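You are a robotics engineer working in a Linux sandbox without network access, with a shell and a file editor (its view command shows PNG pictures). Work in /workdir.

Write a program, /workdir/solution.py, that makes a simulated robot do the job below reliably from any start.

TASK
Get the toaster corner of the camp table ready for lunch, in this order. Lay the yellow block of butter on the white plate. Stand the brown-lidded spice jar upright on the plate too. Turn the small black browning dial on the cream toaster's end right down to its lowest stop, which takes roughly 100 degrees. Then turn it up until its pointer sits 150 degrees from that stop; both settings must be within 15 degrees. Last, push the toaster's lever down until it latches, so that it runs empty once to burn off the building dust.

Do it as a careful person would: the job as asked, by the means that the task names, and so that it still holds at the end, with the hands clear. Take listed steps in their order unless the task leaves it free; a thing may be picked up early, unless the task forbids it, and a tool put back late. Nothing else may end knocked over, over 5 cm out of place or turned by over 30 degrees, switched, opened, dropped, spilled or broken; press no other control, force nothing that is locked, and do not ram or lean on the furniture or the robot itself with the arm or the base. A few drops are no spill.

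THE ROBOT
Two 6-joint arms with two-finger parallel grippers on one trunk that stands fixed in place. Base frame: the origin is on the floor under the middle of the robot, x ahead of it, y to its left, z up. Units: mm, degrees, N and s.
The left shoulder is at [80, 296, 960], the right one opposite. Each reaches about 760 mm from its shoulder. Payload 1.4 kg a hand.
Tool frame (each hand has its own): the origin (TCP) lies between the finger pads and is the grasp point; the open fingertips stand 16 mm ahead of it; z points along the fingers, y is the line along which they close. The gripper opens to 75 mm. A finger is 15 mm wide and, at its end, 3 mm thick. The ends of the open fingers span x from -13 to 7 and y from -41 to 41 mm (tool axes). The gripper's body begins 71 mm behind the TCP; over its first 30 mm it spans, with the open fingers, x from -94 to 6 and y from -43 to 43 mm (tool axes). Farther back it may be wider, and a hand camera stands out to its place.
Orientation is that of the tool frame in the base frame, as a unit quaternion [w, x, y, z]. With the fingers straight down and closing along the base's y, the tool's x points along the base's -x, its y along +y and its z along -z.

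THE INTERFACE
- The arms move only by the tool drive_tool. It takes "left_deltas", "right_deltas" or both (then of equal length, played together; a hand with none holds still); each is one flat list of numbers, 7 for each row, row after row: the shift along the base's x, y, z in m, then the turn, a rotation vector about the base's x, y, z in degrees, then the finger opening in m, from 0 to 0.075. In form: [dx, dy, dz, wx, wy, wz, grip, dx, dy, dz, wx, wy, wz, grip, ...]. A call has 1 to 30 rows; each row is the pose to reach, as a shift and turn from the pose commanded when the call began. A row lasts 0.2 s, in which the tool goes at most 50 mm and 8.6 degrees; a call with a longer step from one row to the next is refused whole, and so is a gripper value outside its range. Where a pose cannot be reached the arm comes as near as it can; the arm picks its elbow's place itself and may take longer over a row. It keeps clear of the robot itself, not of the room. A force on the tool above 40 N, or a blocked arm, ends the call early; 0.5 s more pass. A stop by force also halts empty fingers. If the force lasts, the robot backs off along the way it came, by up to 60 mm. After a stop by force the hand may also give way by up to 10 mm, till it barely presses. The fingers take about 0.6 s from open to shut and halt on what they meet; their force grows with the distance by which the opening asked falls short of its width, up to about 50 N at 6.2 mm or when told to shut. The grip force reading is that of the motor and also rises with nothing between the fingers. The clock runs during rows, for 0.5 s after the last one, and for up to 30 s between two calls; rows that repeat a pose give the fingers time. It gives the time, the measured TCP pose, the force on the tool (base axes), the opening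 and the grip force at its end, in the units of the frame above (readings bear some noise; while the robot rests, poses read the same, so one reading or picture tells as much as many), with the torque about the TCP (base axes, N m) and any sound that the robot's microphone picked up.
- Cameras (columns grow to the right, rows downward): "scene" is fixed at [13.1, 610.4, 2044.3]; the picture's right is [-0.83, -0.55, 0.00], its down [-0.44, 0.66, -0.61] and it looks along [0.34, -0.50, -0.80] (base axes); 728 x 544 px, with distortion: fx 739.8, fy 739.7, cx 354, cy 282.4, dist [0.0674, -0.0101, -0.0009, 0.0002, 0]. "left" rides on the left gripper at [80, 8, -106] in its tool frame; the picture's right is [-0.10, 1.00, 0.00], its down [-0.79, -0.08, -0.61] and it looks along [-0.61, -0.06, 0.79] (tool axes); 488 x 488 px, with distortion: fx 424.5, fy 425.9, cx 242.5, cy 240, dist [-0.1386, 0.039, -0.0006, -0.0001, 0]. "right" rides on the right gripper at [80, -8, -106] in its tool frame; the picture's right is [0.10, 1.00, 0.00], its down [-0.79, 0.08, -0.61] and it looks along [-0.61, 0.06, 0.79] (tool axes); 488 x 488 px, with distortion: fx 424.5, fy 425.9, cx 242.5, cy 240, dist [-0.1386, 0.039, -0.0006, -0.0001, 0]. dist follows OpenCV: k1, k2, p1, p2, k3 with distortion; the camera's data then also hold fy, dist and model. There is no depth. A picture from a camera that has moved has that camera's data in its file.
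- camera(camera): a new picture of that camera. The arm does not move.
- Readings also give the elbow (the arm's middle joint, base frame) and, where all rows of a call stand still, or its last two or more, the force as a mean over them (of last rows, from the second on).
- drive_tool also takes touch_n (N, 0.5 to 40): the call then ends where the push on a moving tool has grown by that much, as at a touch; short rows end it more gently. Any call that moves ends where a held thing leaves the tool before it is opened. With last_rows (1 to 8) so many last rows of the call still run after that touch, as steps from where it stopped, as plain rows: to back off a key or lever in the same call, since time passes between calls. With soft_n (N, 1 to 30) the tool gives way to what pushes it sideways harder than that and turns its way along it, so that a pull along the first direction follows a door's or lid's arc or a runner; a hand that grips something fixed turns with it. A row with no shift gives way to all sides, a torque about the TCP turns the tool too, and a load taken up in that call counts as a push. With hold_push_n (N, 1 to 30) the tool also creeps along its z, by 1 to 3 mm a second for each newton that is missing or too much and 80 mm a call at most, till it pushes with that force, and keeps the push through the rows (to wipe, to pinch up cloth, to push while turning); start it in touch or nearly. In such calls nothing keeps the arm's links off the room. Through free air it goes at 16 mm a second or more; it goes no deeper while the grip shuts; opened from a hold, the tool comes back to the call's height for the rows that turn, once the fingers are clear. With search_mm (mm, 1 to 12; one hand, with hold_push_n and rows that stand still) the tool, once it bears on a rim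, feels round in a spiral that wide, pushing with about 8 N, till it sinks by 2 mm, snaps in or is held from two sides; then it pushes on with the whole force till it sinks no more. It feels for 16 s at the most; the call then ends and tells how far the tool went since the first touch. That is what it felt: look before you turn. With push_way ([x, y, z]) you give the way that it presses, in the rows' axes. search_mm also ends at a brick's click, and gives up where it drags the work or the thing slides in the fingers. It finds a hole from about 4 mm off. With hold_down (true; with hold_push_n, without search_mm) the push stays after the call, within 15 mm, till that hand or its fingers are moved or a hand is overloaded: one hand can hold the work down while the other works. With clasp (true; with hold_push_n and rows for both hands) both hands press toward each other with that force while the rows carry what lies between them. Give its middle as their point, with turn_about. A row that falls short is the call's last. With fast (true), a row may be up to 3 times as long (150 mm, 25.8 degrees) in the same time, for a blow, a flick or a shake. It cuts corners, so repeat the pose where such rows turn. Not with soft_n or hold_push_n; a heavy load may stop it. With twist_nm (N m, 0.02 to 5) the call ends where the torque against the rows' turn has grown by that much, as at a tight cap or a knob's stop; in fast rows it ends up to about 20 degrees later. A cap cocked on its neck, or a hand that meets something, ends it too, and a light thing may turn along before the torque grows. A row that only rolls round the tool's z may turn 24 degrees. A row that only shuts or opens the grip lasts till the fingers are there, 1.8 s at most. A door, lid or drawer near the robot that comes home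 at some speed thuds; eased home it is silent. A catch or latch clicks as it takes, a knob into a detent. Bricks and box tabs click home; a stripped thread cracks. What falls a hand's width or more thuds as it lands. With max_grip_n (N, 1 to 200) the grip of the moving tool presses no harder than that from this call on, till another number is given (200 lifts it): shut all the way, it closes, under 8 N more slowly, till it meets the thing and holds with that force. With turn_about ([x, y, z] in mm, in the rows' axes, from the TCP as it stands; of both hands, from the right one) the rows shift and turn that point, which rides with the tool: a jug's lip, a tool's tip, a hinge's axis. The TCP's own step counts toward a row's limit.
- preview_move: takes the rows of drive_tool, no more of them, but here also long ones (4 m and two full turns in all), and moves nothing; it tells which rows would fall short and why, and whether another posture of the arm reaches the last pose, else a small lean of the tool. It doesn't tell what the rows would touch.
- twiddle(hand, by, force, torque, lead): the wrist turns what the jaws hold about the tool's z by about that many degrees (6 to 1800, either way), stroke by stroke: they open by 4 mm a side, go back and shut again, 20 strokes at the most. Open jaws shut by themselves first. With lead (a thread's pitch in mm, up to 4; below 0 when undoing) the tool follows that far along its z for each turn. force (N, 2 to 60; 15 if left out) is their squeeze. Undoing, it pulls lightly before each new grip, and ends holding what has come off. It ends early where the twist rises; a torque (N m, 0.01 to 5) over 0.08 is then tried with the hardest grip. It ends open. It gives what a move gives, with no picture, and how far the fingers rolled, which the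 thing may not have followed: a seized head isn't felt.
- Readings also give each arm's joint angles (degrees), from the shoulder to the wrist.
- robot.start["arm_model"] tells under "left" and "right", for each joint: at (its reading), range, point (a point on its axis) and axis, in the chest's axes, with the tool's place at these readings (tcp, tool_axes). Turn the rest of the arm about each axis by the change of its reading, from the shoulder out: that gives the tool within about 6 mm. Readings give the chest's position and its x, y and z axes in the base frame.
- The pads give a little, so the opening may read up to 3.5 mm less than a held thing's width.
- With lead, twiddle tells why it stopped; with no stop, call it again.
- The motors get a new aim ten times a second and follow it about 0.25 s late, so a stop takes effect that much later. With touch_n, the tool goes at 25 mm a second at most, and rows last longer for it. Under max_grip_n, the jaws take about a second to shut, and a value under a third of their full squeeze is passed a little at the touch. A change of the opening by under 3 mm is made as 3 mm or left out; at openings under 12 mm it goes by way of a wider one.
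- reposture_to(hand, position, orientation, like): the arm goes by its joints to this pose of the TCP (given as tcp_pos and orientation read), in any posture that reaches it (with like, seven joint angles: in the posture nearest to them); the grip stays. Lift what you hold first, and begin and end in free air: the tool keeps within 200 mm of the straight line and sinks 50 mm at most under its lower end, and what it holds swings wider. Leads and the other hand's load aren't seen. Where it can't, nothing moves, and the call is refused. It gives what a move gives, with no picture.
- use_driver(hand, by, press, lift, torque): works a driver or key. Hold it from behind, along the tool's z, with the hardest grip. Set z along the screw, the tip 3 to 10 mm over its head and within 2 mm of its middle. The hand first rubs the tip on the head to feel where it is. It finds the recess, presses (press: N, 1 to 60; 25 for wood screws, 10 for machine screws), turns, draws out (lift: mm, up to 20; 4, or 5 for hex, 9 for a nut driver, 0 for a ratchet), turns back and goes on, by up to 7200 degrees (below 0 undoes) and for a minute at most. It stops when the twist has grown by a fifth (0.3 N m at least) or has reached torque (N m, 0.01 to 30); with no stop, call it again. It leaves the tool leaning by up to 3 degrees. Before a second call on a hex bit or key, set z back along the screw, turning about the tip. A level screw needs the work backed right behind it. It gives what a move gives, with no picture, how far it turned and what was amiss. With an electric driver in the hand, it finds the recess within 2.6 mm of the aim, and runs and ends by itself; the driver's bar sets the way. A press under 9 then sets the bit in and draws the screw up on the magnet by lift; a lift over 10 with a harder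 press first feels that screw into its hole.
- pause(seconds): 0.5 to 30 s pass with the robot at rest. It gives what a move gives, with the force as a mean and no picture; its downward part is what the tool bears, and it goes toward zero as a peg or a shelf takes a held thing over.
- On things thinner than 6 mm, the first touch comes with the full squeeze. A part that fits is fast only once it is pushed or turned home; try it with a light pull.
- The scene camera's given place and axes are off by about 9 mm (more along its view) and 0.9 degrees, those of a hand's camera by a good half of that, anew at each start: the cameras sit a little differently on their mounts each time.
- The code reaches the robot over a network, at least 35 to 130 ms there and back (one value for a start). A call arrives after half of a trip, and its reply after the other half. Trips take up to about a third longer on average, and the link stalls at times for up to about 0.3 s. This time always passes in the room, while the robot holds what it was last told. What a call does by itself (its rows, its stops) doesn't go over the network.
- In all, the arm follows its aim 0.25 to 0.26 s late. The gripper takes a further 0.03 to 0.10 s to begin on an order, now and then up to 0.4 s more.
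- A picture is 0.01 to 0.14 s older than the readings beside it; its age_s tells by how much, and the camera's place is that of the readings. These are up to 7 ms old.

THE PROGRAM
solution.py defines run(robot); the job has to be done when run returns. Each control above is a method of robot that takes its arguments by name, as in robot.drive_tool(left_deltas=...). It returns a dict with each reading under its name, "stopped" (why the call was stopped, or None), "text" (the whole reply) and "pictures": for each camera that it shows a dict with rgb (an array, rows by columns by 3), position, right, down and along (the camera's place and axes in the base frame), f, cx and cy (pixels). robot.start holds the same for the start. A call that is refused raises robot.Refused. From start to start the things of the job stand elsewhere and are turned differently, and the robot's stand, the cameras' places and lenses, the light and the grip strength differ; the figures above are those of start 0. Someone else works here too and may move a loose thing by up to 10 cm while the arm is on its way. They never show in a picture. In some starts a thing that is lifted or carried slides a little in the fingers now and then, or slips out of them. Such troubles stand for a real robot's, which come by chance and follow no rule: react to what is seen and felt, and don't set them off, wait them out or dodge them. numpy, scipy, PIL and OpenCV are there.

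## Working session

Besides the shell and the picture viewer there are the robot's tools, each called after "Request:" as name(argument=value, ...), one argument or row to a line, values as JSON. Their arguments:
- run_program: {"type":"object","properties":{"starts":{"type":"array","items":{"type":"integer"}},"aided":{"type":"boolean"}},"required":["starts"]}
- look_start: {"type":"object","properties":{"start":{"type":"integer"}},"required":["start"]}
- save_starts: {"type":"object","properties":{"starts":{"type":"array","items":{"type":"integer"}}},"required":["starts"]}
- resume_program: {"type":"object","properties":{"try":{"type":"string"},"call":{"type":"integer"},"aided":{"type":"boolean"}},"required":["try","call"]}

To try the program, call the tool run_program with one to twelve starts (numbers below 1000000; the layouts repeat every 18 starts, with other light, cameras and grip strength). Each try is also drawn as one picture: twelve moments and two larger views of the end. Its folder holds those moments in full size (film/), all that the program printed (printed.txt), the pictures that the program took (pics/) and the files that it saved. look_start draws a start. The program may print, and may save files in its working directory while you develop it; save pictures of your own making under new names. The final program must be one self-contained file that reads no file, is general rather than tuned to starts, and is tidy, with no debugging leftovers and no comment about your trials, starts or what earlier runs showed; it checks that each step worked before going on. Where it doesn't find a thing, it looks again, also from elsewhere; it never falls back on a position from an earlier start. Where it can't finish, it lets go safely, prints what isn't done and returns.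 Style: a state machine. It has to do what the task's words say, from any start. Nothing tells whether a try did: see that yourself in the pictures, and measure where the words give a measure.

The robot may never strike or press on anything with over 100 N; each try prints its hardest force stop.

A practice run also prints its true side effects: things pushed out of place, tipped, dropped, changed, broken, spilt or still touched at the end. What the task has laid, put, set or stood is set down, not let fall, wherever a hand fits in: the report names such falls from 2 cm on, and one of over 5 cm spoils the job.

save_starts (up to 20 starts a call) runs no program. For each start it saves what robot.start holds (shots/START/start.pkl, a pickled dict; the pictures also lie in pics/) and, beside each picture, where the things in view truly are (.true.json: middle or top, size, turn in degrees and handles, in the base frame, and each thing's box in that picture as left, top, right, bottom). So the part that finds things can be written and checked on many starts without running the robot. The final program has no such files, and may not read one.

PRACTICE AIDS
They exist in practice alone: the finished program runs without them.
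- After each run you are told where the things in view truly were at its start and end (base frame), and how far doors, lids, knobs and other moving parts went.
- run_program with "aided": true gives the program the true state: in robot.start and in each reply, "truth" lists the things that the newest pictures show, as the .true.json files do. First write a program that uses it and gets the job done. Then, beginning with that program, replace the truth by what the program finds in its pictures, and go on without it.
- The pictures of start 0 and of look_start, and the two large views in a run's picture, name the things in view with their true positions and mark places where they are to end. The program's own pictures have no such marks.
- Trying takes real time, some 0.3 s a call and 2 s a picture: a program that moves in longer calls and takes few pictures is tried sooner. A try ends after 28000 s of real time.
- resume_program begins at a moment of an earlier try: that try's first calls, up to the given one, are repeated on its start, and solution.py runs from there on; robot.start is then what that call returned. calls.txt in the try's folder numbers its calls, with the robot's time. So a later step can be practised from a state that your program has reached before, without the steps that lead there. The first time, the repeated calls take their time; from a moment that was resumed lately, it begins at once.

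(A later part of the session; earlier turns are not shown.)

```bash
cd /workdir; cat src/50_job.py
```

```text
# ---------------------------------------------------------------------------- the job

DIAL_TO_STOP, DIAL_SETTING = 100.0, 150.0
DIAL_SQUEEZE = 10.0
LEVER_DOUBLING = 60.0   # the lever pushes back twice as hard this far down as at the top
FELT_LAG = (52.0, 8.0)  # the most that the hand is left to trail its aim at rest, in mm and degrees
MOST_TROUBLES = 7       # in a row, before the job is given up
MOST_STATES = 200


class Step(Enum):
    BUTTER = "butter laid on the plate"
    JAR = "spice jar stood on the plate"
    DIAL_DOWN = "dial turned down to its stop"
    DIAL_UP = "dial turned up by 150 degrees"
    LEVER = "lever latched"


class State(Enum):
    PARK = auto()
    ORIENT = auto()
    SURVEY = auto()
    INSPECT = auto()
    CHOOSE = auto()
    PICK = auto()
    CARRY = auto()
    REPLAN = auto()
    SET_DOWN = auto()
    REACH_DIAL = auto()
    DIAL_DOWN = auto()
    DIAL_UP = auto()
    REACH_LEVER = auto()
    PRESS_LEVER = auto()
    CHECK_LEVER = auto()
    RECOVER = auto()
    GIVE_UP = auto()
    END = auto()


class Job:
    """The state machine. Each state is a method that does one step, checks it and names the next state."""

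    def __init__(self, robot):
        self.robot = robot
        self.arms = [Arm(robot, name) for name in SIDES]
        self.arm = self.arms[0]     # the arm at work
        self.world = {}             # the pose of each thing found
        self.scene_excess = 0.0     # how much too high the scene camera's given place is
        self.todo = list(Step)
        self.troubles = 0
        self.after_parking = State.ORIENT
        self.transfer = None
        self.holding = False
        self.first_hold = None      # the fingers' gap and the imprint of the thing as it was gripped
        self.slides = 0
        self.strokes = None         # the hand's tilt and its range of swings at the dial
        self.stalls = 0             # strokes in a row that the dial did not follow
        self.dial_start = None      # the pointer's angle as it was found
        self.dial_stop = None       # and at the lowest stop
        self.push = None            # the hand's pose on top of the lever
        self.pushes = 0

    def run(self):
        state = State.PARK
        for _ in range(MOST_STATES):
            try:
                state = getattr(self, state.name.lower())()
            except (Trouble, self.robot.Refused) as trouble:
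                print(f"{state.name}: {trouble}")
                self.troubles += 1
                state = State.RECOVER if self.troubles < MOST_TROUBLES else State.GIVE_UP
            if state is State.END:
                return
        self.give_up()

    def done(self, step):
        if step in self.todo:
            self.todo.remove(step)
            self.troubles = 0
            print("done:", step.value)

    # ------------------------------------------------------------------------ looking

    def scene(self):
        picture = self.robot.camera(camera="scene")["pictures"]["scene"]
        view = View(picture, camera_of(picture).shifted(-self.scene_excess * Z))
        for arm in self.arms:
            view.hide(arm.bodies())
        return view

    def views(self):
        """The scene camera's view and then, for as long as more are asked for, the raised hands' views."""
        yield self.scene()
        for arm, heading in product(self.arms, (40, 10)):
            arm.follow(joint_line(arm.joints, np.r_[heading, LOOKOUT[1:]]))
            view = arm.view()
            arm.follow(joint_line(arm.joints, PARKED))
            yield view

    def grounded(self, view, thing, seen):
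        """The pose of a thing that was seen, moved along the line of sight onto the table or the plate."""
        pose, middle = view.slid_to(TABLE_Z, thing.model, seen), [thing.model.middle]
        for _ in range(3 if thing.grips else 0):
            height = resting(self.world[PLATE], thing, pose)(middle)[0, 2] - thing.model.middle[2]
            pose = view.slid_to(height, thing.model, seen)
        return resting(self.world[PLATE], thing, pose) if thing.grips else pose

    def note(self, thing, pose):
        if thing in JARS:
            self.world = without(without(self.world, JAR), FALLEN_JAR)
        if thing is FALLEN_JAR and (pose * LYING).R[2, 2] > 0.7:
            thing, pose = JAR, pose * LYING
        self.world[thing] = pose
        if thing is TOASTER:
            self.world[LEVER] = pose

    def find(self, *things):
        """Looks for the things, in this order and from one place after another, until all are found."""
        missing = list(things)
        for view in self.views():
            for thing in things:
                if thing is BUTTER and JAR in self.world:
                    view.hide([self.world[JAR](JAR.skin)])
                if thing in missing and (PLATE not in missing or not thing.grips):
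                    seen = view.find_on_table(thing)
                    if seen is not None:
                        self.note(thing, self.grounded(view, thing, seen))
                        missing.remove(thing)
            if not missing:
                return
        raise Trouble(f"the {missing[0].name} is nowhere in sight")

    def refind(self, view, thing, reach):
        """The pose of a thing within reach of where it was, or None."""
        seen = view.find_near(thing.model, self.world[thing], reach) if thing in self.world else None
        return seen and self.grounded(view, thing, seen)

    def sees_change(self):
        """Looks, with a thing in hand, whether any of the others has been moved."""
        view, held, changed = self.scene(), self.transfer.thing, False
        view.hide([(self.arm.pose * self.transfer.grip.inverse())(1.2 * held.skin)])
        for thing in (PLATE, JAR, BUTTER):
            pose = thing is not held and self.refind(view, thing, 110)
            if pose and norm(pose.p - self.world[thing].p) > 12:
                self.world[thing], changed = pose, True
        return changed

    def sight(self, thing, model, reach, leeway, yaws=(0,), tolerance=18.0):
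        """Corrects the working arm's pose by a look at a thing. One that is far from its place has been moved."""
        view, expected = self.arm.view(), self.world[thing]
        seen = view.find_near(model, expected, reach, leeway, yaws)
        if seen is None:
            raise Trouble(f"the {thing.name} is not in sight where it was")
        off = norm(seen([model.middle]) - expected([model.middle]))
        if off > tolerance + 6 * self.troubles:
            raise Trouble(f"the {thing.name} is {off:.0f} mm from where it was")
        self.arm.correct(seen, expected)
        return view, seen

    def approach(self, arm, pose):
        """Puts an arm to work and brings its open hand to a pose."""
        self.arm, arm.opening = arm, WIDE
        arm.travel(arm.solve(pose)[0], self.world)

    # ------------------------------------------------------------------------ getting one's bearings

    def park(self):
        """Draws both hands back from the table, clear of the things and out of the scene camera's way."""
        for arm in self.arms:
            if not self.world:
                arm.follow(joint_line(arm.joints, np.r_[arm.joints[0], PARKED[1:]], PARKED))
            elif abs(arm.joints - PARKED).max() > 6:
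                arm.travel(PARKED, self.world)
        return self.after_parking

    def orient(self):
        """Finds the toaster, which marks the furniture too, and ties each arm to it by a look at its end."""
        seen = self.scene().find_on_table(TOASTER, (30, 30, 40, 0.7, 0.7, 5))
        if seen is not None:
            self.scene_excess += seen.p[2] - TABLE_Z
        self.find(TOASTER)
        toaster = self.world[TABLE] = self.world[FURNITURE] = self.world[TOASTER]
        for arm in self.arms:
            shoulder = shoulder_of(arm.side)
            heading = bearing(toaster.p - shoulder)
            arm.error[:2] = self.arm.error[:2]
            self.approach(arm, Pose(shoulder + about(Z, heading) @ (370, 0, 120), pointing(heading, 62)))
            self.sight(TOASTER, TOASTER_END, 70, (40, 40, 20, 3, 3, 3), tolerance=90.0)
            arm.travel(PARKED, self.world)
        self.after_parking = State.SURVEY
        self.find(PLATE, JAR)
        return State.SURVEY

    def survey(self):
        """Sees where everything is. From afar a fallen jar can pass for a standing one, so a moved one is inspected."""
        self.find(TOASTER, PLATE, BUTTER)
        pose = self.refind(self.scene(), JAR, 25)
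        if pose is None or (self.troubles > 1 and Step.JAR in self.todo):
            return State.INSPECT
        self.note(JAR, pose)
        return State.CHOOSE

    def inspect(self):
        """Seeks the jar from close above, where it seems to be and then all over, and sees how it stands or lies."""
        scene = self.scene()
        guesses = [(jar, scene.find_on_table(jar)) for jar in JARS]
        lids = [pose([jar.model.middle])[0] for jar, pose in guesses if pose]
        lids = lids or [self.world[jar]([jar.model.middle])[0] for jar in JARS if jar in self.world]
        spots = self.world[TABLE](lattice((-190, -100), (-140, 0, 140, 260), [30]))
        for spot in [np.mean(lids, axis=0), *spots] if lids else spots:
            self.approach(*plan_look(self.arms, self.world, spot))
            view = self.arm.view()
            self.park()
            for jar in JARS:
                seen = view.find_on_table(jar)
                if seen is not None:
                    self.note(jar, self.grounded(view, jar, seen))
                    return State.CHOOSE
        raise Trouble("the jar is nowhere in sight")

    def choose(self):
        """Decides by where the things are what is to be done next."""
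        for thing, step in (FALLEN_JAR, Step.JAR), (BUTTER, Step.BUTTER), (JAR, Step.JAR):
            if thing in self.world:
                if self.is_served(thing):
                    self.done(step)
                    continue
                self.todo = [other for other in Step if other in self.todo or other is step]
                self.transfer = plan_next(self.arms, self.world, thing)
                if self.transfer is None:
                    raise Trouble(f"neither arm can take the {thing.name} where it belongs")
                return State.PICK
        return State.REACH_DIAL if Step.DIAL_UP in self.todo else State.REACH_LEVER

    def is_served(self, thing):
        """Whether it is in the plate's well; the butter has to leave room for the jar."""
        if thing is FALLEN_JAR or norm((self.world[thing].p - self.world[PLATE].p)[:2]) > WELL_RADIUS - 15:
            return False
        return thing is JAR or self.is_served(JAR) or roomiest_spot(self.world)[1] > JAR.width / 2 + 5

    # ------------------------------------------------------------------------ the butter and the jar

    def pick(self):
        """Closes in on the thing by sight, grips it and lifts it."""
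        arm, thing, grip = self.transfer.arm, self.transfer.thing, self.transfer.grip
        hand = self.world[thing] * grip
        leeway = (20, 20, 12, 2, 2, 6) if thing is BUTTER else (20, 20, 12, 0.3, 0.3, 0.1)
        self.approach(arm, hand.backed(HOVER))
        self.sight(thing, thing.model, 45, leeway, (-8, 0, 8) if thing is BUTTER else (0,))
        arm.settle(hand.backed(HOVER - 10), within=5.0)
        arm.settle(hand.backed(30), within=3.5, pace=10.0)
        self.sight(thing, thing.model, 12, leeway, tolerance=12.0)
        arm.settle(hand, pace=10.0)
        arm.set_fingers(0.0, thing.squeeze)
        if abs(arm.gap - thing.width) > 7:
            raise Trouble(f"the {thing.name} is not gripped: the fingers are {arm.gap:.0f} mm apart")
        self.holding, self.transfer.grip = True, squared(thing, grip).shifted((arm.pose.p - hand.p) * Z)
        self.first_hold = arm.gap, arm.imprint(thing.marking)
        arm.glide(arm.pose.shifted(thing.skim * Z), pace=2.0)
        self.check_hold()
        return State.REPLAN if self.sees_change() else State.CARRY

    def check_hold(self):
        if self.arm.gap < EMPTY_GAP:
            raise Trouble(f"the {self.transfer.thing.name} has slipped out of the fingers")

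    def has_slid(self):
        """Whether the thing lies otherwise in the fingers than when it was gripped."""
        self.check_hold()
        gap, imprint = self.first_hold
        now = np.pad(self.arm.imprint(self.transfer.thing.marking), ((150, 150), (10, 10)))
        pixels = abs(cv2.matchTemplate(now, imprint, cv2.TM_CCORR).max(1).argmax() - 150)
        return gap - self.arm.gap > 2.5 or pixels > 25 + 8 * self.slides

    def carry(self):
        """Carries the thing to just above its goal, keeping it low so that a slip does little harm."""
        arm, thing, grip, goal = self.arm, self.transfer.thing, self.transfer.grip, self.transfer.goal
        _, low, high = carry_way(arm, self.world, thing, grip, arm.pose * grip.inverse(), goal)
        if len(low.p) > 1:
            arm.glide(*low[1:] * grip)
            self.check_hold()
            if self.sees_change():
                return State.REPLAN
        arm.settle(high[0] * grip, within=4.0, pace=10.0, most_lag=np.inf)
        if self.has_slid():
            print(f"the {thing.name} has slid in the fingers and is set down")
            self.transfer.goal, self.slides = raised(thing, high[0], 0.0), self.slides + 1
            return State.SET_DOWN
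        arm.glide(*high[1:] * grip, goal.shifted(min(thing.skim + 10, 20) * Z) * grip)
        self.check_hold()
        return State.REPLAN if self.sees_change() else State.SET_DOWN

    def replan(self):
        """Finds a new goal for the thing in hand: where it belongs, if it is its turn, or else on the table."""
        thing, grip = self.transfer.thing, self.transfer.grip
        world = {**self.world, thing: raised(thing, self.arm.pose * grip.inverse(), CARRY_HEIGHT)}
        plan = None
        for goals in (proper_goals, table_goals) if thing is not JAR or self.is_served(BUTTER) else (table_goals,):
            if rating_of(plan) < ROOM_GOOD:
                plan = plan_transfer([self.arm], world, thing, grip[None], *goals(world, thing)) or plan
        if plan is None:
            raise Trouble(f"there is no place for the {thing.name}")
        self.transfer = plan
        return State.CARRY

    def set_down(self):
        """Lowers the thing until it stands, lets go and backs off."""
        arm, hand = self.arm, self.transfer.goal * self.transfer.grip
        self.lower(hand)
        self.note(self.transfer.thing, self.transfer.goal)
        arm.set_fingers(WIDE)
        self.holding = False
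        arm.glide(arm.pose.backed(30).shifted(4 * Z), hand.backed(HOVER), pace=10.0)
        return State.PARK

    def lower(self, over):
        """Lowers the hand through a pose until what it holds stops sinking."""
        heights = [self.arm.pose.p[2]]
        for _ in range(30):
            self.arm.glide(over.shifted((heights[-1] - 7.5 - over.p[2]) * Z), pace=4.0)
            self.check_hold()
            heights.append(self.arm.pose.p[2])
            if len(heights) > 2 and heights[-3] - heights[-1] < 4.5:
                return
        raise Trouble("the held thing meets no ground")

    # ------------------------------------------------------------------------ the dial

    def reach_dial(self):
        """Brings the open fingers before the dial."""
        plan = plan_strokes(self.arms, self.world)
        if plan is None:
            raise Trouble("neither arm reaches the dial")
        arm, tilt, low, high = plan
        self.strokes, self.stalls = (tilt, low, high), 0
        hand = dial_hold(self.world[TOASTER], tilt, (low + high) / 2)
        self.approach(arm, hand.backed(HOVER))
        self.sight(TOASTER, PANEL, 35, (20, 20, 12, 2, 2, 2), tolerance=25.0)
        arm.opening = DIAL_OPENING
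        arm.settle(hand.backed(25), pace=10.0)
        return State.DIAL_DOWN if Step.DIAL_DOWN in self.todo else State.DIAL_UP

    def dial_down(self):
        """Turns the dial down, stroke by stroke, until its pointer no longer follows the hand."""
        pointer = self.read_dial()
        if self.dial_start is None:
            self.dial_start = pointer
        for _ in range(16):
            left = DIAL_TO_STOP + wrap(pointer - self.dial_start)
            pointer = self.stroke(-max(left + 5, 14))
            if self.stalls >= (1 if left < 15 else 3):
                self.dial_stop, self.stalls = pointer, 0
                self.done(Step.DIAL_DOWN)
                return State.DIAL_UP
        raise Trouble("the dial does not come to its stop")

    def dial_up(self):
        """Turns the dial up until its pointer is at the setting."""
        pointer = self.read_dial()
        for _ in range(18):
            wanted = wrap(self.dial_stop + DIAL_SETTING - pointer)
            if abs(wanted) < 5:
                self.arm.back_off(HOVER)
                self.done(Step.DIAL_UP)
                return State.PARK
            pointer = self.stroke(wanted + 2 * np.sign(wanted))
        raise Trouble("the dial does not come to its setting")

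    def read_dial(self):
        view, seen = self.sight(TOASTER, PANEL, 12, (8, 8, 8, 1.5, 1, 1), tolerance=14.0)
        pointer = view.pointer(seen)
        if pointer is None:
            raise Trouble("the dial's pointer is not in sight")
        return pointer

    def stroke(self, wanted):
        """Grips the dial, harder after a stall, turns it by up to this much, lets go and reads the pointer."""
        arm, toaster = self.arm, self.world[TOASTER]
        tilt, low, high = self.strokes
        made = np.clip(wanted, low - high, high - low)
        start, end = (low + high - made) / 2, (low + high + made) / 2
        swing = bearing((toaster.R.T @ arm.pose.R)[1:, 1])
        arm.glide(*dial_hold(toaster, tilt, np.linspace(swing, start, 5)[1:]).shifted(-5 * toaster.R[:, 0]))
        before = self.read_dial()
        arm.settle(dial_hold(toaster, tilt, start), within=1.7)
        arm.set_fingers(0.0, DIAL_SQUEEZE * min(1 + self.stalls, 3))
        if abs(arm.gap - DIAL_WIDTH) > 5:
            raise Trouble(f"the dial is not gripped: the fingers are {arm.gap:.0f} mm apart")
        arm.glide(*dial_hold(toaster, tilt, np.linspace(start, end, 7)[1:]))
        arm.set_fingers(DIAL_OPENING)
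        after = self.read_dial()
        self.stalls = self.stalls + 1 if wrap(after - before) / made < 0.3 else 0
        return after

    # ------------------------------------------------------------------------ the lever

    def reach_lever(self):
        """Brings the shut fingertips over the lever's knob."""
        plan = plan_push(self.arms, self.world)
        if plan is None:
            raise Trouble("neither arm reaches the lever")
        arm, look, self.push = plan
        self.approach(arm, look)
        self.sight(TOASTER, TOASTER_END, 35, (20, 20, 12, 2, 2, 2), tolerance=25.0)
        arm.opening = 0.0
        arm.settle(self.push.shifted(12 * Z).backed(30), within=4.0, max_grip_n=200)
        arm.settle(self.push.shifted(10 * Z), within=2.5, pace=8.0)
        return State.PRESS_LEVER

    def press_lever(self):
        """Feels how hard the lever pushes back, then takes it down in one stroke that allows for the joints' give."""
        arm, hand = self.arm, self.push
        self.after_parking = State.CHECK_LEVER
        free, depth = arm.strain, -10.0
        for _ in range(14):
            arm.glide(hand.shifted(-(depth + 12) * Z), pace=6.0)
            depth, load = hand.p[2] - arm.pose.p[2], arm.strain - free
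            if depth > 30 or (norm(arm.lag.reshape(2, 3), axis=1) > FELT_LAG).any():
                break
        down, up = np.linspace(depth, LEVER_TRAVEL, 15)[1:], np.linspace(LEVER_TRAVEL, 38, 9)[1:]
        loads = (LEVER_DOUBLING + down) / (LEVER_DOUBLING + max(depth, 0)) * 1.2 ** self.pushes
        loads = np.r_[loads, loads[-1] * np.r_[np.linspace(1.05, 1.3, 6), 1.3, 1.3, np.linspace(1.1, 0, 8)]]
        depths = np.r_[down, np.full(8, LEVER_TRAVEL), up]
        self.pushes += 1
        arm.follow(arm.solve(hand.shifted(-np.outer(depths, Z)))[0], more_strain=np.outer(loads - 1, load))
        arm.glide(hand.shifted(8 * Z))
        arm.back_off(HOVER)
        arm.opening = WIDE
        return State.PARK

    def check_lever(self):
        """Sees, with the hands clear, whether the lever has stayed down."""
        for view in self.views():
            up, down = (view.find_near(LEVER.model, self.world[LEVER].shifted(-depth * Z), 12, (8, 8, 4, 0.3, 0.3, 0.3))
                        for depth in (0, LEVER_TRAVEL))
            if down and not up:
                self.done(Step.LEVER)
                return State.END
            if up and not down:
                self.after_parking = State.SURVEY
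                raise Trouble("the lever has come up again")
        raise Trouble("the lever is nowhere in sight")

    # ------------------------------------------------------------------------ when something goes wrong

    def recover(self):
        """Finds a place for what is still held; otherwise lets go, backs off and starts afresh."""
        self.holding = self.holding and self.arm.gap > EMPTY_GAP
        if self.holding:
            return State.REPLAN
        self.arm.set_fingers(WIDE)
        self.arm.back_off(HOVER)
        return State.PARK

    def give_up(self):
        """Sets down what is held, takes the hands clear and tells what is left."""
        with suppress(Trouble, self.robot.Refused):
            if self.holding:
                self.lower(self.arm.pose)
        self.holding = False
        with suppress(Trouble, self.robot.Refused):
            self.recover()
            self.park()
        print("not done:", "; ".join(step.value for step in self.todo))
        return State.END


def run(robot):
    Job(robot).run()
```

```bash
cd /workdir; cat dev/x_slip.py; cat dev/rec.py; cat runs/021_start16/printed.txt; echo ------; cat runs/021_start4/printed.txt; ls runs/021_start16 runs/021_start16/pics | head -80
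```

```text
def truth_of(reply, name):
    return next((t for t in reply.get("truth") or [] if t["name"] == name), None)
_carry = Job.carry
def _slip_carry(job):
    t = job.transfer; arm = t.arm
    if DROPS.get(t.thing) and t.goal.p[2] > 883:
        where = DROPS[t.thing].pop(0)
        _, low, high = carry_way(arm, job.world, t.thing, t.grip, arm.pose * t.grip.inverse(), t.goal)
        if len(low.p) > 1: arm.glide(*low[1:] * t.grip)
        arm.glide(*high[:max(1, int(where * len(high.p)))] * t.grip)
        print("DROP", t.thing.name, where); note("DROP", t.thing.name, where)
        arm.set_fingers(t.thing.width + 8); arm.set_fingers(0.0, t.thing.squeeze - 0.1); job.check_hold()
        if job.has_slid():
            print("slid"); t.goal = raised(t.thing, arm.pose * t.grip.inverse(), 0.0); return State.SET_DOWN
    return _carry(job)
Job.carry = _slip_carry
_choose = Job.choose
def _choose2(job):
    job.scene(); r = LOG[-1]["reply"]; P = truth_of(r, "dinner plate"); out = []
    for th, n in ((BUTTER, "butter"), (JAR, "lid"), (FALLEN_JAR, "lid")):
        T = truth_of(r, n)
        if th in job.world and T and P:
            w = job.world[th]
            out.append(f"{th.name} rel plate {(w([th.model.middle])[0] - job.world[PLATE].p - 12 * Z).round()} true {np.array(T['centre']) - P['centre']} yaw {w.yaw:.0f}/{T['yaw']} tilt {np.degrees(np.arccos(w.R[2, 2])):.0f}/{T['tilt']}")
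    print("   ", " | ".join(out))
    s = _choose(job)
    if s is State.PICK: t = job.transfer; print("    plan", t.thing.name, t.arm.name, round(t.rating), (t.goal.p - job.world[PLATE].p).round())
    return s if s is State.PICK else State.END
Job.choose = _choose2
def experiment(job):
    global DROPS
    rng = np.random.default_rng(int(abs(job.robot.start["left_tcp_pos"][0] * 10)) + SEED)
    DROPS = {BUTTER: [round(rng.uniform(0.2, 0.9), 2)], JAR: [round(rng.uniform(0.3, 1), 2), 0.0]}
    job.run()
SEED = 0


# ======================================================================= practice recorder
import pickle, time, traceback
np.set_printoptions(precision=1, suppress=True, linewidth=200)
LOG, NOTES = [], []
def note(*a): NOTES.append(f"[{len(LOG)}] " + " ".join(str(x) for x in a))
class Rec:
    def __init__(s, robot):
        s._r = robot; s.start = robot.start; s.Refused = robot.Refused
        if "left" not in (s.start.get("pictures") or {}) or "left_opening" not in s.start:
            s.start = dict(robot.pause(seconds=0.5)); s.start["pictures"] = {h: robot.camera(camera=h)["pictures"][h] for h in SIDES}
    def __getattr__(s, name):
        f = getattr(s._r, name)
        def call(**kw):
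            r = f(**kw); LOG.append(dict(call=name, kw=kw, reply=r)); return r
        return call
def _wrap(cls, name, after=None, before=None):
    f = getattr(cls, name)
    def g(self, *a, **k):
        pre = before(self, *a, **k) if before else None
        try: r = f(self, *a, **k)
        except Trouble as t:
            note("TROUBLE in", name, t); raise
        if after: after(self, r, pre, *a, **k)
        return r
    setattr(cls, name, g)
def _follow(s, r, pre, path, *a, **k):
    q = np.atleast_2d(path)[-1]; off = forward(s.side, q).step_to(s.read); h = s.name; R = s.reply
    LOG[-1].update(arm=h, want=q, aim=s.aim, slack=s.slack, error=s.error.copy())
    snd = [l for l in R["text"].split("\n") if "sound" in l.lower() or "click" in l.lower() or "thud" in l.lower()]
    note(f" {h[0]} t{R['time']:.0f} n{len(np.atleast_2d(path))} at", s.pose.p.round(), "off", off, "dq", q - pre, "strain", s.strain, "F", np.round(R[h + "_wrist_force"]), "gap", s.gap, R[h + "_finger_force"], *snd)
_wrap(Arm, "follow", _follow, lambda s, *a, **k: s.joints)
def _view(s, r, pre):
    LOG[-1].update(arm=s.name, camera=(r.camera.p, r.camera.R), gap=s.gap)
    if pre is None and s.mount is not None: note("  mount", s.name, s.given_mount.step_to(s.mount))
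_wrap(Arm, "view", _view, lambda s: s.mount)
_wrap(Arm, "correct", lambda s, r, pre, *a: note("  correct", s.name, "by", s.error - pre, "error", s.error), lambda s, *a: s.error.copy())
def _locate(s, r, pre, model, *a, **k):
    if LOG: LOG[-1].setdefault("fits", []).append((model.parts, model.colour, model.contrast, r and (r.p, r.R), (s.camera.p, s.camera.R), s.hidden)); LOG[-1]['white'] = s.white
    note("  locate", model.colour, len(model.parts), r and (r.p.round(1), round(float(r.yaw), 1), np.round(s.match(model, r), 2).tolist()))
_wrap(View, "confirm", _locate)
_wrap(View, "pointer", lambda s, r, pre, *a: note("  pointer", r))
for _s in State:
    if hasattr(Job, _s.name.lower()): _wrap(Job, _s.name.lower(), before=lambda s, n=_s.name: note("==", n, *(() if n != "PICK" else (s.transfer.thing.name, s.transfer.arm.name, round(s.transfer.rating), "goal", s.transfer.goal.p))))
def _held(arm, tag):
    arm.view(); LOG[-1].update(held=tag, hand=(arm.pose.p, arm.pose.R), grip=(JOB.transfer.grip.p, JOB.transfer.grip.R), thing=JOB.transfer.thing.name)
    T = LOG[-1]["reply"].get("truth") or []
    if isinstance(T, dict): T = T.get("things") or sum((v if isinstance(v, list) else v.get("things", []) for v in T.values()), [])
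    for t in T:
        if t["name"] == {"butter": "butter", "jar": "lid", "fallen jar": "lid"}[JOB.transfer.thing.name]:
            note("  HELD", tag, t["name"], "centre-tcp", np.array(t["centre"]) - arm.pose.p, "tilt", t["tilt"], "foot", t["foot_top_z"], "box", t.get("box"), "gap", arm.gap)
_wrap(Job, 'set_down', before=lambda s: _held(s.arm, "carried"))
_wrap(Job, 'carry', before=lambda s: _held(s.arm, "lifted"))
_wrap(Job, 'lower', lambda s, *a, **k: _held(s.arm, "lowered"))
_wrap(Arm, 'set_fingers', lambda s, r, pre, opening, squeeze=200, **k: opening == 0 and squeeze in (BUTTER.squeeze, JAR.squeeze) and _held(s, "gripped"))
def run(robot):
    global JOB
    job = JOB = Job(Rec(robot))
    try: globals().get("experiment", Job.run)(job)
    except Exception: print(traceback.format_exc()); note(traceback.format_exc())
    finally:
        open("notes.txt", "w").write("\n".join(NOTES) + "\n"); pickle.dump(LOG, open("log.pkl", "wb"))
    butter rel plate [ -20. -221.    6.] true [ -13. -220.    6.] yaw 93/95.0 tilt 0/0 | jar rel plate [  26. -331.   84.] true [  37. -330.   82.] yaw -5/65.0 tilt 0/0
    plan butter left 13 [10. 26.  6.]
DROP butter 0.22
CARRY: the butter has slipped out of the fingers
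    butter rel plate [ -17. -166.   17.] true [ -13. -170.   21.] yaw 99/105.0 tilt 12/16 | jar rel plate [  26. -331.   84.] true [  37. -330.   82.] yaw -6/65.0 tilt 0/0
    plan butter left 14 [14. 24.  6.]
    butter rel plate [11. 21. 12.] true [12. 22. 12.] yaw 156/156.0 tilt 0/0 | jar rel plate [  27. -331.   84.] true [  37. -330.   82.] yaw -13/65.0 tilt 0/0
done: butter laid on the plate
    plan jar right 24 [-16. -36.   6.]
DROP jar 0.33
slid
solution.py:1497: RuntimeWarning: invalid value encountered in arccos
  out.append(f"{th.name} rel plate {(w([th.model.middle])[0] - job.world[PLATE].p - 12 * Z).round()} true {np.array(T['centre']) - P['centre']} yaw {w.yaw:.0f}/{T['yaw']} tilt {np.degrees(np.arccos(w.R[2, 2])):.0f}/{T['tilt']}")
    butter rel plate [11. 21. 12.] true [12. 22. 12.] yaw 156/156.0 tilt nan/0
    plan jar right 20 [-16. -36.   6.]
DROP jar 0.0
slid
    butter rel plate [11. 21. 12.] true [12. 22. 12.] yaw 156/156.0 tilt 0/0
    plan jar right 15 [-16. -36.   6.]
    butter rel plate [-186.  203.    6.] true [12. 22. 12.] yaw -3/156.0 tilt 0/0 | jar rel plate [-10. -34.  90.] true [ -7. -33.  89.] yaw -14/52.0 tilt 0/0
CHOOSE: neither arm can take the butter where it belongs
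    butter rel plate [-187.  203.    6.] true [12. 22. 12.] yaw -2/156.0 tilt 0/0 | jar rel plate [-10. -34.  90.] true [ -7. -33.  89.] yaw -13/52.0 tilt 0/0
CHOOSE: neither arm can take the butter where it belongs
    butter rel plate [-186.  203.    6.] true [12. 22. 12.] yaw -3/156.0 tilt 0/0 | jar rel plate [-17. -36.  90.] true [ -7. -33.  89.] yaw -2/52.0 tilt 0/0
CHOOSE: neither arm can take the butter where it belongs
    butter rel plate [-187.  203.    6.] true [12. 22. 12.] yaw -3/156.0 tilt 0/0 | jar rel plate [-18. -36.  90.] true [ -7. -33.  89.] yaw -1/52.0 tilt 0/0
CHOOSE: neither arm can take the butter where it belongs
    butter rel plate [-186.  203.    6.] true [12. 22. 12.] yaw -3/156.0 tilt 0/0 | jar rel plate [-18. -36.  90.] true [ -7. -33.  89.] yaw -2/52.0 tilt 0/0
CHOOSE: neither arm can take the butter where it belongs
    butter rel plate [-186.  203.    6.] true [12. 22. 12.] yaw -3/156.0 tilt 0/0 | jar rel plate [-17. -36.  90.] true [ -7. -33.  89.] yaw -0/52.0 tilt 0/0
CHOOSE: neither arm can take the butter where it belongs
    butter rel plate [-187.  203.    6.] true [12. 22. 12.] yaw -3/156.0 tilt 0/0 | jar rel plate [-18. -35.  90.] true [ -7. -33.  89.] yaw -0/52.0 tilt nan/0
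CHOOSE: neither arm can take the butter where it belongs
not done: butter laid on the plate; spice jar stood on the plate; dial turned down to its stop; dial turned up by 150 degrees; lever latched
------
    butter rel plate [ -74. -220.    6.] true [ -73. -221.    6.] yaw 168/-13.0 tilt 0/0 | jar rel plate [  29. -250.   84.] true [  31. -252.   82.] yaw -6/-31.0 tilt 0/0
    plan butter left 21 [ 5. 28.  6.]
DROP butter 0.26
CARRY: the butter has slipped out of the fingers
    butter rel plate [ -60. -156.    6.] true [ -60. -157.    6.] yaw 167/-12.0 tilt 0/0 | jar rel plate [  29. -251.   84.] true [  31. -252.   82.] yaw -9/-31.0 tilt 0/0
CHOOSE: neither arm can take the butter where it belongs
    butter rel plate [ -60. -156.    6.] true [ -60. -157.    6.] yaw 167/-12.0 tilt 0/0 | jar rel plate [  23. -251.   84.] true [  31. -252.   82.] yaw 6/-31.0 tilt 0/0
CHOOSE: neither arm can take the butter where it belongs
    butter rel plate [ -60. -156.    6.] true [ -60. -157.    6.] yaw 167/-12.0 tilt 0/0 | jar rel plate [  23. -251.   84.] true [  31. -252.   82.] yaw -2/-31.0 tilt 0/0
CHOOSE: neither arm can take the butter where it belongs
    butter rel plate [ -61. -156.    6.] true [ -60. -157.    6.] yaw 167/-12.0 tilt 0/0 | jar rel plate [  22. -251.   84.] true [  31. -252.   82.] yaw 3/-31.0 tilt 0/0
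CHOOSE: neither arm can take the butter where it belongs
    butter rel plate [ -60. -156.    6.] true [ -60. -157.    6.] yaw 167/-12.0 tilt 0/0 | jar rel plate [  22. -251.   84.] true [  31. -252.   82.] yaw 2/-31.0 tilt 0/0
CHOOSE: neither arm can take the butter where it belongs
solution.py:1497: RuntimeWarning: invalid value encountered in arccos
  out.append(f"{th.name} rel plate {(w([th.model.middle])[0] - job.world[PLATE].p - 12 * Z).round()} true {np.array(T['centre']) - P['centre']} yaw {w.yaw:.0f}/{T['yaw']} tilt {np.degrees(np.arccos(w.R[2, 2])):.0f}/{T['tilt']}")
    butter rel plate [ -60. -156.    6.] true [ -60. -157.    6.] yaw 167/-12.0 tilt nan/0 | jar rel plate [  23. -251.   84.] true [  31. -252.   82.] yaw 6/-31.0 tilt 0/0
CHOOSE: neither arm can take the butter where it belongs
not done: butter laid on the plate; spice jar stood on the plate; dial turned down to its stop; dial turned up by 150 degrees; lever latched
runs/021_start16:
calls.txt
film
film.png
log.pkl
notes.txt
pics
printed.txt
solution.py

runs/021_start16/pics:
000_left.json
000_left.png
000_right.json
000_right.png
000_scene.json
000_scene.png
005_scene.json
005_scene.png
006_scene.json
006_scene.png
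009_right.json
009_right.png
016_left.json
016_left.png
020_scene.json
020_scene.png
021_scene.json
021_scene.png
022_scene.json
022_scene.png
023_scene.json
023_scene.png
029_left.json
029_left.png
037_left.json
037_left.png
041_left.json
041_left.png
042_left.json
042_left.png
044_scene.json
044_scene.png
056_scene.json
056_scene.png
057_scene.json
057_scene.png
058_scene.json
058_scene.png
063_left.json
063_left.png
066_left.json
066_left.png
070_left.json
070_left.png
071_left.json
071_left.png
073_scene.json
073_scene.png
074_left.json
074_left.png
076_left.json
076_left.png
078_scene.json
078_scene.png
079_left.json
079_left.png
085_left.json
085_left.png
092_scene.json
092_scene.png
093_scene.json
093_scene.png
094_scene.json
094_scene.png
098_right.json
098_right.png
101_right.json
101_right.png
104_right.json
```

```bash
cd /workdir; grep -n "locate\|==" runs/021_start16/notes.txt | tail -75 | head -40; ls runs/021_start16/pics | grep scene.png | tail -30 | tr '\n' ' '; cat dev/overlay.py; cat dev/common.py
```

```text
204:[163] == PARK
205:[163] == SURVEY
206:[164]   locate dark 3 (array([704.9, -81.5, 879. ]), -1.5, [0.92, 0.97])
207:[164]   locate bright 1 (array([540. , 121.4, 881.6]), -0.6, [1.0, 0.94])
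208:[164]   locate yellow 1 (array([353.6, 324.3, 881.3]), -2.4, [1.0, 0.45])
209:[165]   locate brown 1 (array([529.2,  85. , 889.6]), -13.4, [1.0, 0.97])
210:[166] == CHOOSE
212:[166] == RECOVER
215:[168] == PARK
216:[168] == SURVEY
217:[169]   locate dark 3 (array([704.9, -81.5, 879. ]), -1.5, [0.92, 0.97])
218:[169]   locate bright 1 (array([539.9, 121.3, 881.7]), 0.2, [1.0, 0.95])
219:[169]   locate yellow 1 (array([353.7, 324.2, 881.7]), -2.6, [1.0, 0.45])
220:[170]   locate brown 1 (array([529.2,  85. , 889.6]), -13.4, [1.0, 0.97])
221:[170] == INSPECT
222:[171]   locate brown 1 (array([531.1,  91.1, 884.4]), 1.8, [1.0, 0.97])
223:[171]   locate brown 1 (array([557.7, 172. , 888.3]), 70.1, [1.0, 0.7])
225:[174] == PARK
227:[176]   locate brown 1 (array([520.4,  88.1, 887.8]), -1.7, [0.93, 0.93])
228:[177] == CHOOSE
230:[177] == RECOVER
233:[179] == PARK
234:[179] == SURVEY
235:[180]   locate dark 3 (array([704.8, -81.6, 879. ]), -1.5, [0.92, 0.97])
236:[180]   locate bright 1 (array([540. , 121.5, 881.6]), -0.1, [1.0, 0.94])
237:[180]   locate yellow 1 (array([353.7, 324.3, 881.7]), -2.8, [1.0, 0.46])
238:[181]   locate brown 1 (array([529.1,  84.9, 889.6]), 0.5, [1.0, 0.97])
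239:[181] == INSPECT
240:[182]   locate brown 1 (array([531.3,  91.6, 884. ]), 1.7, [1.0, 0.97])
241:[182]   locate brown 1 (array([557.6, 172.1, 888.4]), 70.1, [1.0, 0.7])
243:[185] == PARK
245:[187]   locate brown 1 (array([520.6,  87.8, 887.4]), -1.1, [0.97, 0.9])
246:[188] == CHOOSE
248:[188] == RECOVER
251:[190] == PARK
252:[190] == SURVEY
253:[191]   locate dark 3 (array([704.8, -81.6, 879.1]), -1.5, [0.92, 0.96])
254:[191]   locate bright 1 (array([539.9, 121.3, 881.7]), 0.2, [1.0, 0.95])
255:[191]   locate yellow 1 (array([353.8, 324.2, 881.7]), -2.9, [1.0, 0.46])
256:[192]   locate brown 1 (array([529.2,  85. , 889.6]), 0.7, [1.0, 0.97])
154_scene.png 155_scene.png 167_scene.png 173_scene.png 184_scene.png 185_scene.png 186_scene.png 190_scene.png 191_scene.png 192_scene.png 196_scene.png 197_scene.png 198_scene.png 204_scene.png 208_scene.png 209_scene.png 210_scene.png 216_scene.png 220_scene.png 221_scene.png 222_scene.png 228_scene.png 232_scene.png 233_scene.png 234_scene.png 240_scene.png 244_scene.png 245_scene.png 246_scene.png 252_scene.png exec(open('/workdir/dev/common.py').read())
# overlay.py RUN OUT calls... : pictures with the fitted outlines
L=pickle.load(open(sys.argv[1]+'/log.pkl','rb')); tiles=[]
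for i in map(int,sys.argv[3:]):
    e=L[i-1]; pic=list(e['reply']['pictures'].values())[0]; S=2 if pic['rgb'].shape[1]<600 else 2
    im=cv2.resize(np.ascontiguousarray(pic['rgb']).astype(np.uint8),None,fx=S,fy=S,interpolation=cv2.INTER_CUBIC)
    for parts,col,con,pose,cam,hid in e.get('fits',[]):
        v=View(pic,Pose(*cam),e.get('white')); v.hidden=hid
        for c in cv2.findContours(cv2.resize(hid,None,fx=S,fy=S),cv2.RETR_LIST,cv2.CHAIN_APPROX_SIMPLE)[0]: cv2.polylines(im,[c],True,(0,0,255),1)
        if pose:
            m=Model(parts,col,con,3); P=Pose(*pose); pts,n,d=v.edges(m,P,3.0)
            for q,dd in zip(v.project(P(pts)),d): cv2.circle(im,tuple(((q+0.5)*S).astype(int)),1,(0,255,0) if abs(dd)<1.5 else (255,0,0),-1)
    cv2.putText(im,str(i),(5,25),0,0.9,(255,0,255),2); tiles.append(im)
h=max(t.shape[0] for t in tiles); w=max(t.shape[1] for t in tiles); n=min(len(tiles),int(__import__('os').environ.get('COLS',2)))
M=np.zeros((h*((len(tiles)+n-1)//n),w*n,3),np.uint8)
for k,t in enumerate(tiles): M[k//n*h:k//n*h+t.shape[0],k%n*w:k%n*w+t.shape[1]]=t
f=min(1,1500/M.shape[1]); cv2.imwrite(sys.argv[2],cv2.resize(M,None,fx=f,fy=f,interpolation=cv2.INTER_AREA)[...,::-1])
import sys,pickle,json,time,glob
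exec(''.join(open(f).read() for f in sorted(glob.glob('/workdir/src/*.py')) if f.split('/')[-1][:2]<=__import__('os').environ.get('UPTO','99')))
np.set_printoptions(precision=1,suppress=True,linewidth=220)
class Fake:
    def __init__(s,n): s.start=pickle.load(open(f'/workdir/shots/{n}/start.pkl','rb'))
    class Refused(Exception): pass
def true_world(s):
    T={t['name']:t for t in json.load(open(f'/workdir/shots/{s}/pics/000_scene.true.json'))['things']}
    f=lambda c,y=0: Pose((c[0],c[1],880),about(Z,float(y)))
    t=f(np.array(T['toaster lever']['handles'][0])+[14.3,-30,0])
    return {TABLE:t,FURNITURE:t,TOASTER:t,LEVER:t,PLATE:f(T['dinner plate']['centre']),BUTTER:f(T['butter']['centre'],T['butter']['yaw']),JAR:f(T['lid']['centre'])}
```

```bash
cd /workdir; COLS=1 python3 dev/overlay.py runs/021_start16 /tmp/o.png 164
```

```text
(no output)
```

View /tmp/o.png

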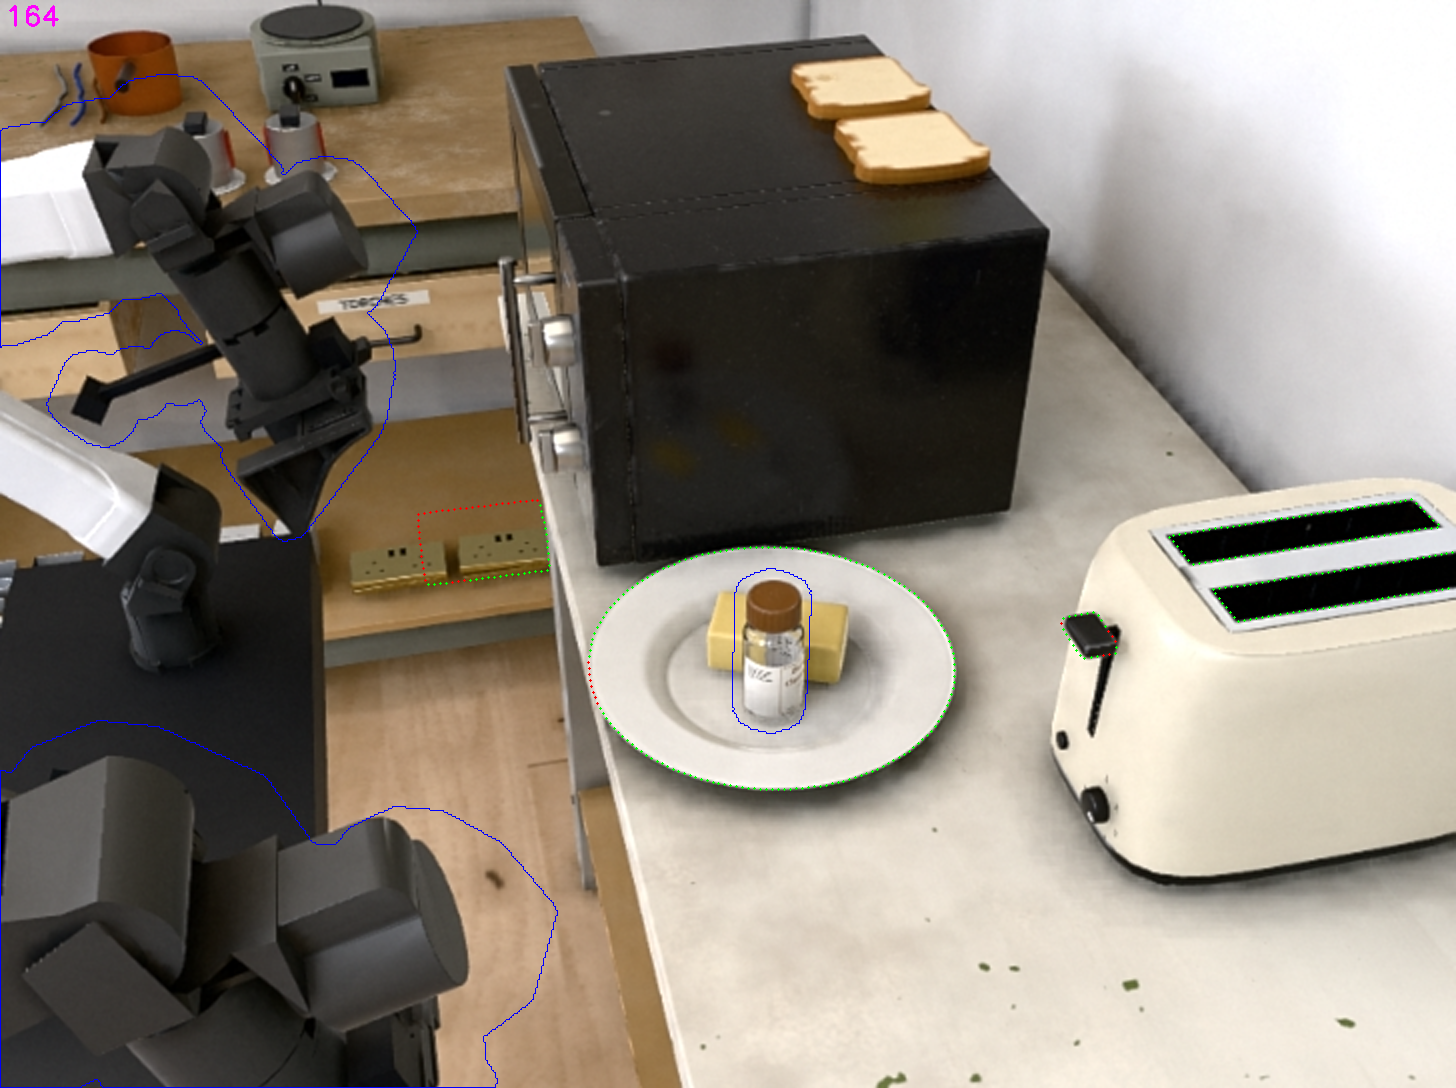

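```bash
cd /workdir; cat dev/t_all.py; cat dev/t_plan.py; grep -h "HELD gripped" runs/019*/notes.txt runs/021*/notes.txt | cut -c1-150
```

```text
exec(open('/workdir/dev/t_plan.py').read().split("if __name__")[0])
for s in map(int,sys.argv[1:]):
    w=true_world(s); arms=[Arm(Fake(s),h) for h in SIDES]
    for th in (BUTTER,JAR):
        for k in range(4):
            t0=time.time(); t=plan_next(arms,w,th); print(s,desc(t,w),round(time.time()-t0,1),flush=True)
            if t is None: break
            w[t.thing]=t.goal
            if t.goal.p[2]>885 and t.thing is th: break
    p=plan_strokes(arms,w); a,tilt,lo,hi=p; H=dial_hold(w[TOASTER],tilt,np.array([lo,hi]))
    u=plan_push(arms,w)
    print(s,'    dial',w[TOASTER].p[:2],a.name,tilt,lo,hi,'spare',a.solve(H)[1],'room',a.room(a.solve(H)[0],w,42,False),'|',u and (u[0].name,round(bearing(u[2].R[:,2])),round(np.degrees(np.arcsin(-u[2].R[2,2]))),float(u[0].solve(u[2])[1].round()),float(u[0].solve(u[1])[1].round())),flush=True)
exec(open('/workdir/dev/common.py').read())
def desc(t,w):
    if t is None: return 'NONE'
    a=w[t.thing]*t.grip; b=t.goal*t.grip; z=a.R[:,2]
    hold=squared(t.thing,t.grip); r,lo,hi=carry_way(t.arm,w,t.thing,hold,a*hold.inverse(),t.goal); b=t.goal*hold
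    return f"{t.thing.name} {t.arm.name:5s} r{t.rating:4.0f} pitch{np.degrees(np.arcsin(-z[2])):3.0f} z{t.grip.p[2]:.0f} sh{t.grip.p[0]*np.sign(t.grip.R[0,2]):3.0f} sk{wrap(bearing(t.grip.R[:,1])-90,180)*(t.thing is not JAR):3.0f} head{bearing(a.R[:,1])-90:5.0f}->{bearing(b.R[:,1])-90:5.0f} sp{t.arm.solve(a)[1]:4.0f},{t.arm.solve(b)[1]:4.0f} at{(t.goal.p-w[PLATE].p)[:2] if norm(t.goal.p-w[PLATE].p)<100 else ('TABLE',t.goal.p[:2])} way{r:3.0f} low{len(lo.p)} high{len(hi.p)} h{hi[0](t.thing.skin)[:,2].min()-880:.0f} gate{hi.p[0,0]-w[TABLE].p[0]+275:.0f}"
if __name__=='__main__':
  for s in range(18):
    w=true_world(s); arms=[Arm(Fake(s),h) for h in SIDES]
    for th in (BUTTER,JAR):
        for k in range(3):
            t0=time.time(); t=plan_next(arms,w,th); print(s,desc(t,w),round(time.time()-t0,1))
            if t is None: break
            w[th]=t.goal
            if t.goal.p[2]>885: break
[25]   HELD gripped butter centre-tcp [13.8  0.7 -6.9] tilt 0 foot [880.0, 916.0] box None gap 52.8
[55]   HELD gripped lid centre-tcp [ 9.4  1.3 34.8] tilt 0 foot [965.0, 984.0] box None gap 42.5
[24]   HELD gripped butter centre-tcp [-2.5  5.2 -7. ] tilt 0 foot [880.0, 916.0] box None gap 52.3
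[53]   HELD gripped lid centre-tcp [-2.2  1.7 34. ] tilt 0 foot [965.0, 984.0] box None gap 41.8
[25]   HELD gripped butter centre-tcp [-0.5 -1.1 -7.6] tilt 0 foot [880.0, 916.0] box None gap 52.4
[54]   HELD gripped lid centre-tcp [-3.2 -2.4 34.3] tilt 0 foot [965.0, 984.0] box None gap 41.9
[26]   HELD gripped lid centre-tcp [ 7.6 -0.1 36.3] tilt 1 foot [965.0, 984.0] box None gap 42.8
[62]   HELD gripped butter centre-tcp [ 9.2 -3.8 -8.1] tilt 0 foot [880.0, 916.0] box None gap 52.1
[94]   HELD gripped butter centre-tcp [10.4 -2.7 -9.7] tilt 0 foot [880.0, 916.0] box None gap 52.4
[120]   HELD gripped lid centre-tcp [ 5.5 -3.3 34.6] tilt 0 foot [965.0, 984.0] box None gap 42.5
[32]   HELD gripped butter centre-tcp [-35.9  -0.2  -4.7] tilt 1 foot [880.0, 917.0] box None gap 54.9
[55]   HELD gripped butter centre-tcp [-40.1  -1.3  -0.9] tilt 16 foot [880.0, 946.0] box None gap 54.2
[86]   HELD gripped lid centre-tcp [-30.6  -0.6  34.9] tilt 0 foot [965.0, 984.0] box None gap 41.4
[114]   HELD gripped lid centre-tcp [-35.3   1.3  32.7] tilt 0 foot [965.0, 984.0] box None gap 41.4
[140]   HELD gripped lid centre-tcp [-35.9  -0.6  35.2] tilt 0 foot [965.0, 984.0] box None gap 42.3
[27]   HELD gripped butter centre-tcp [-12.2 -15.   -8.6] tilt 0 foot [880.0, 916.0] box None gap 52.1
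```

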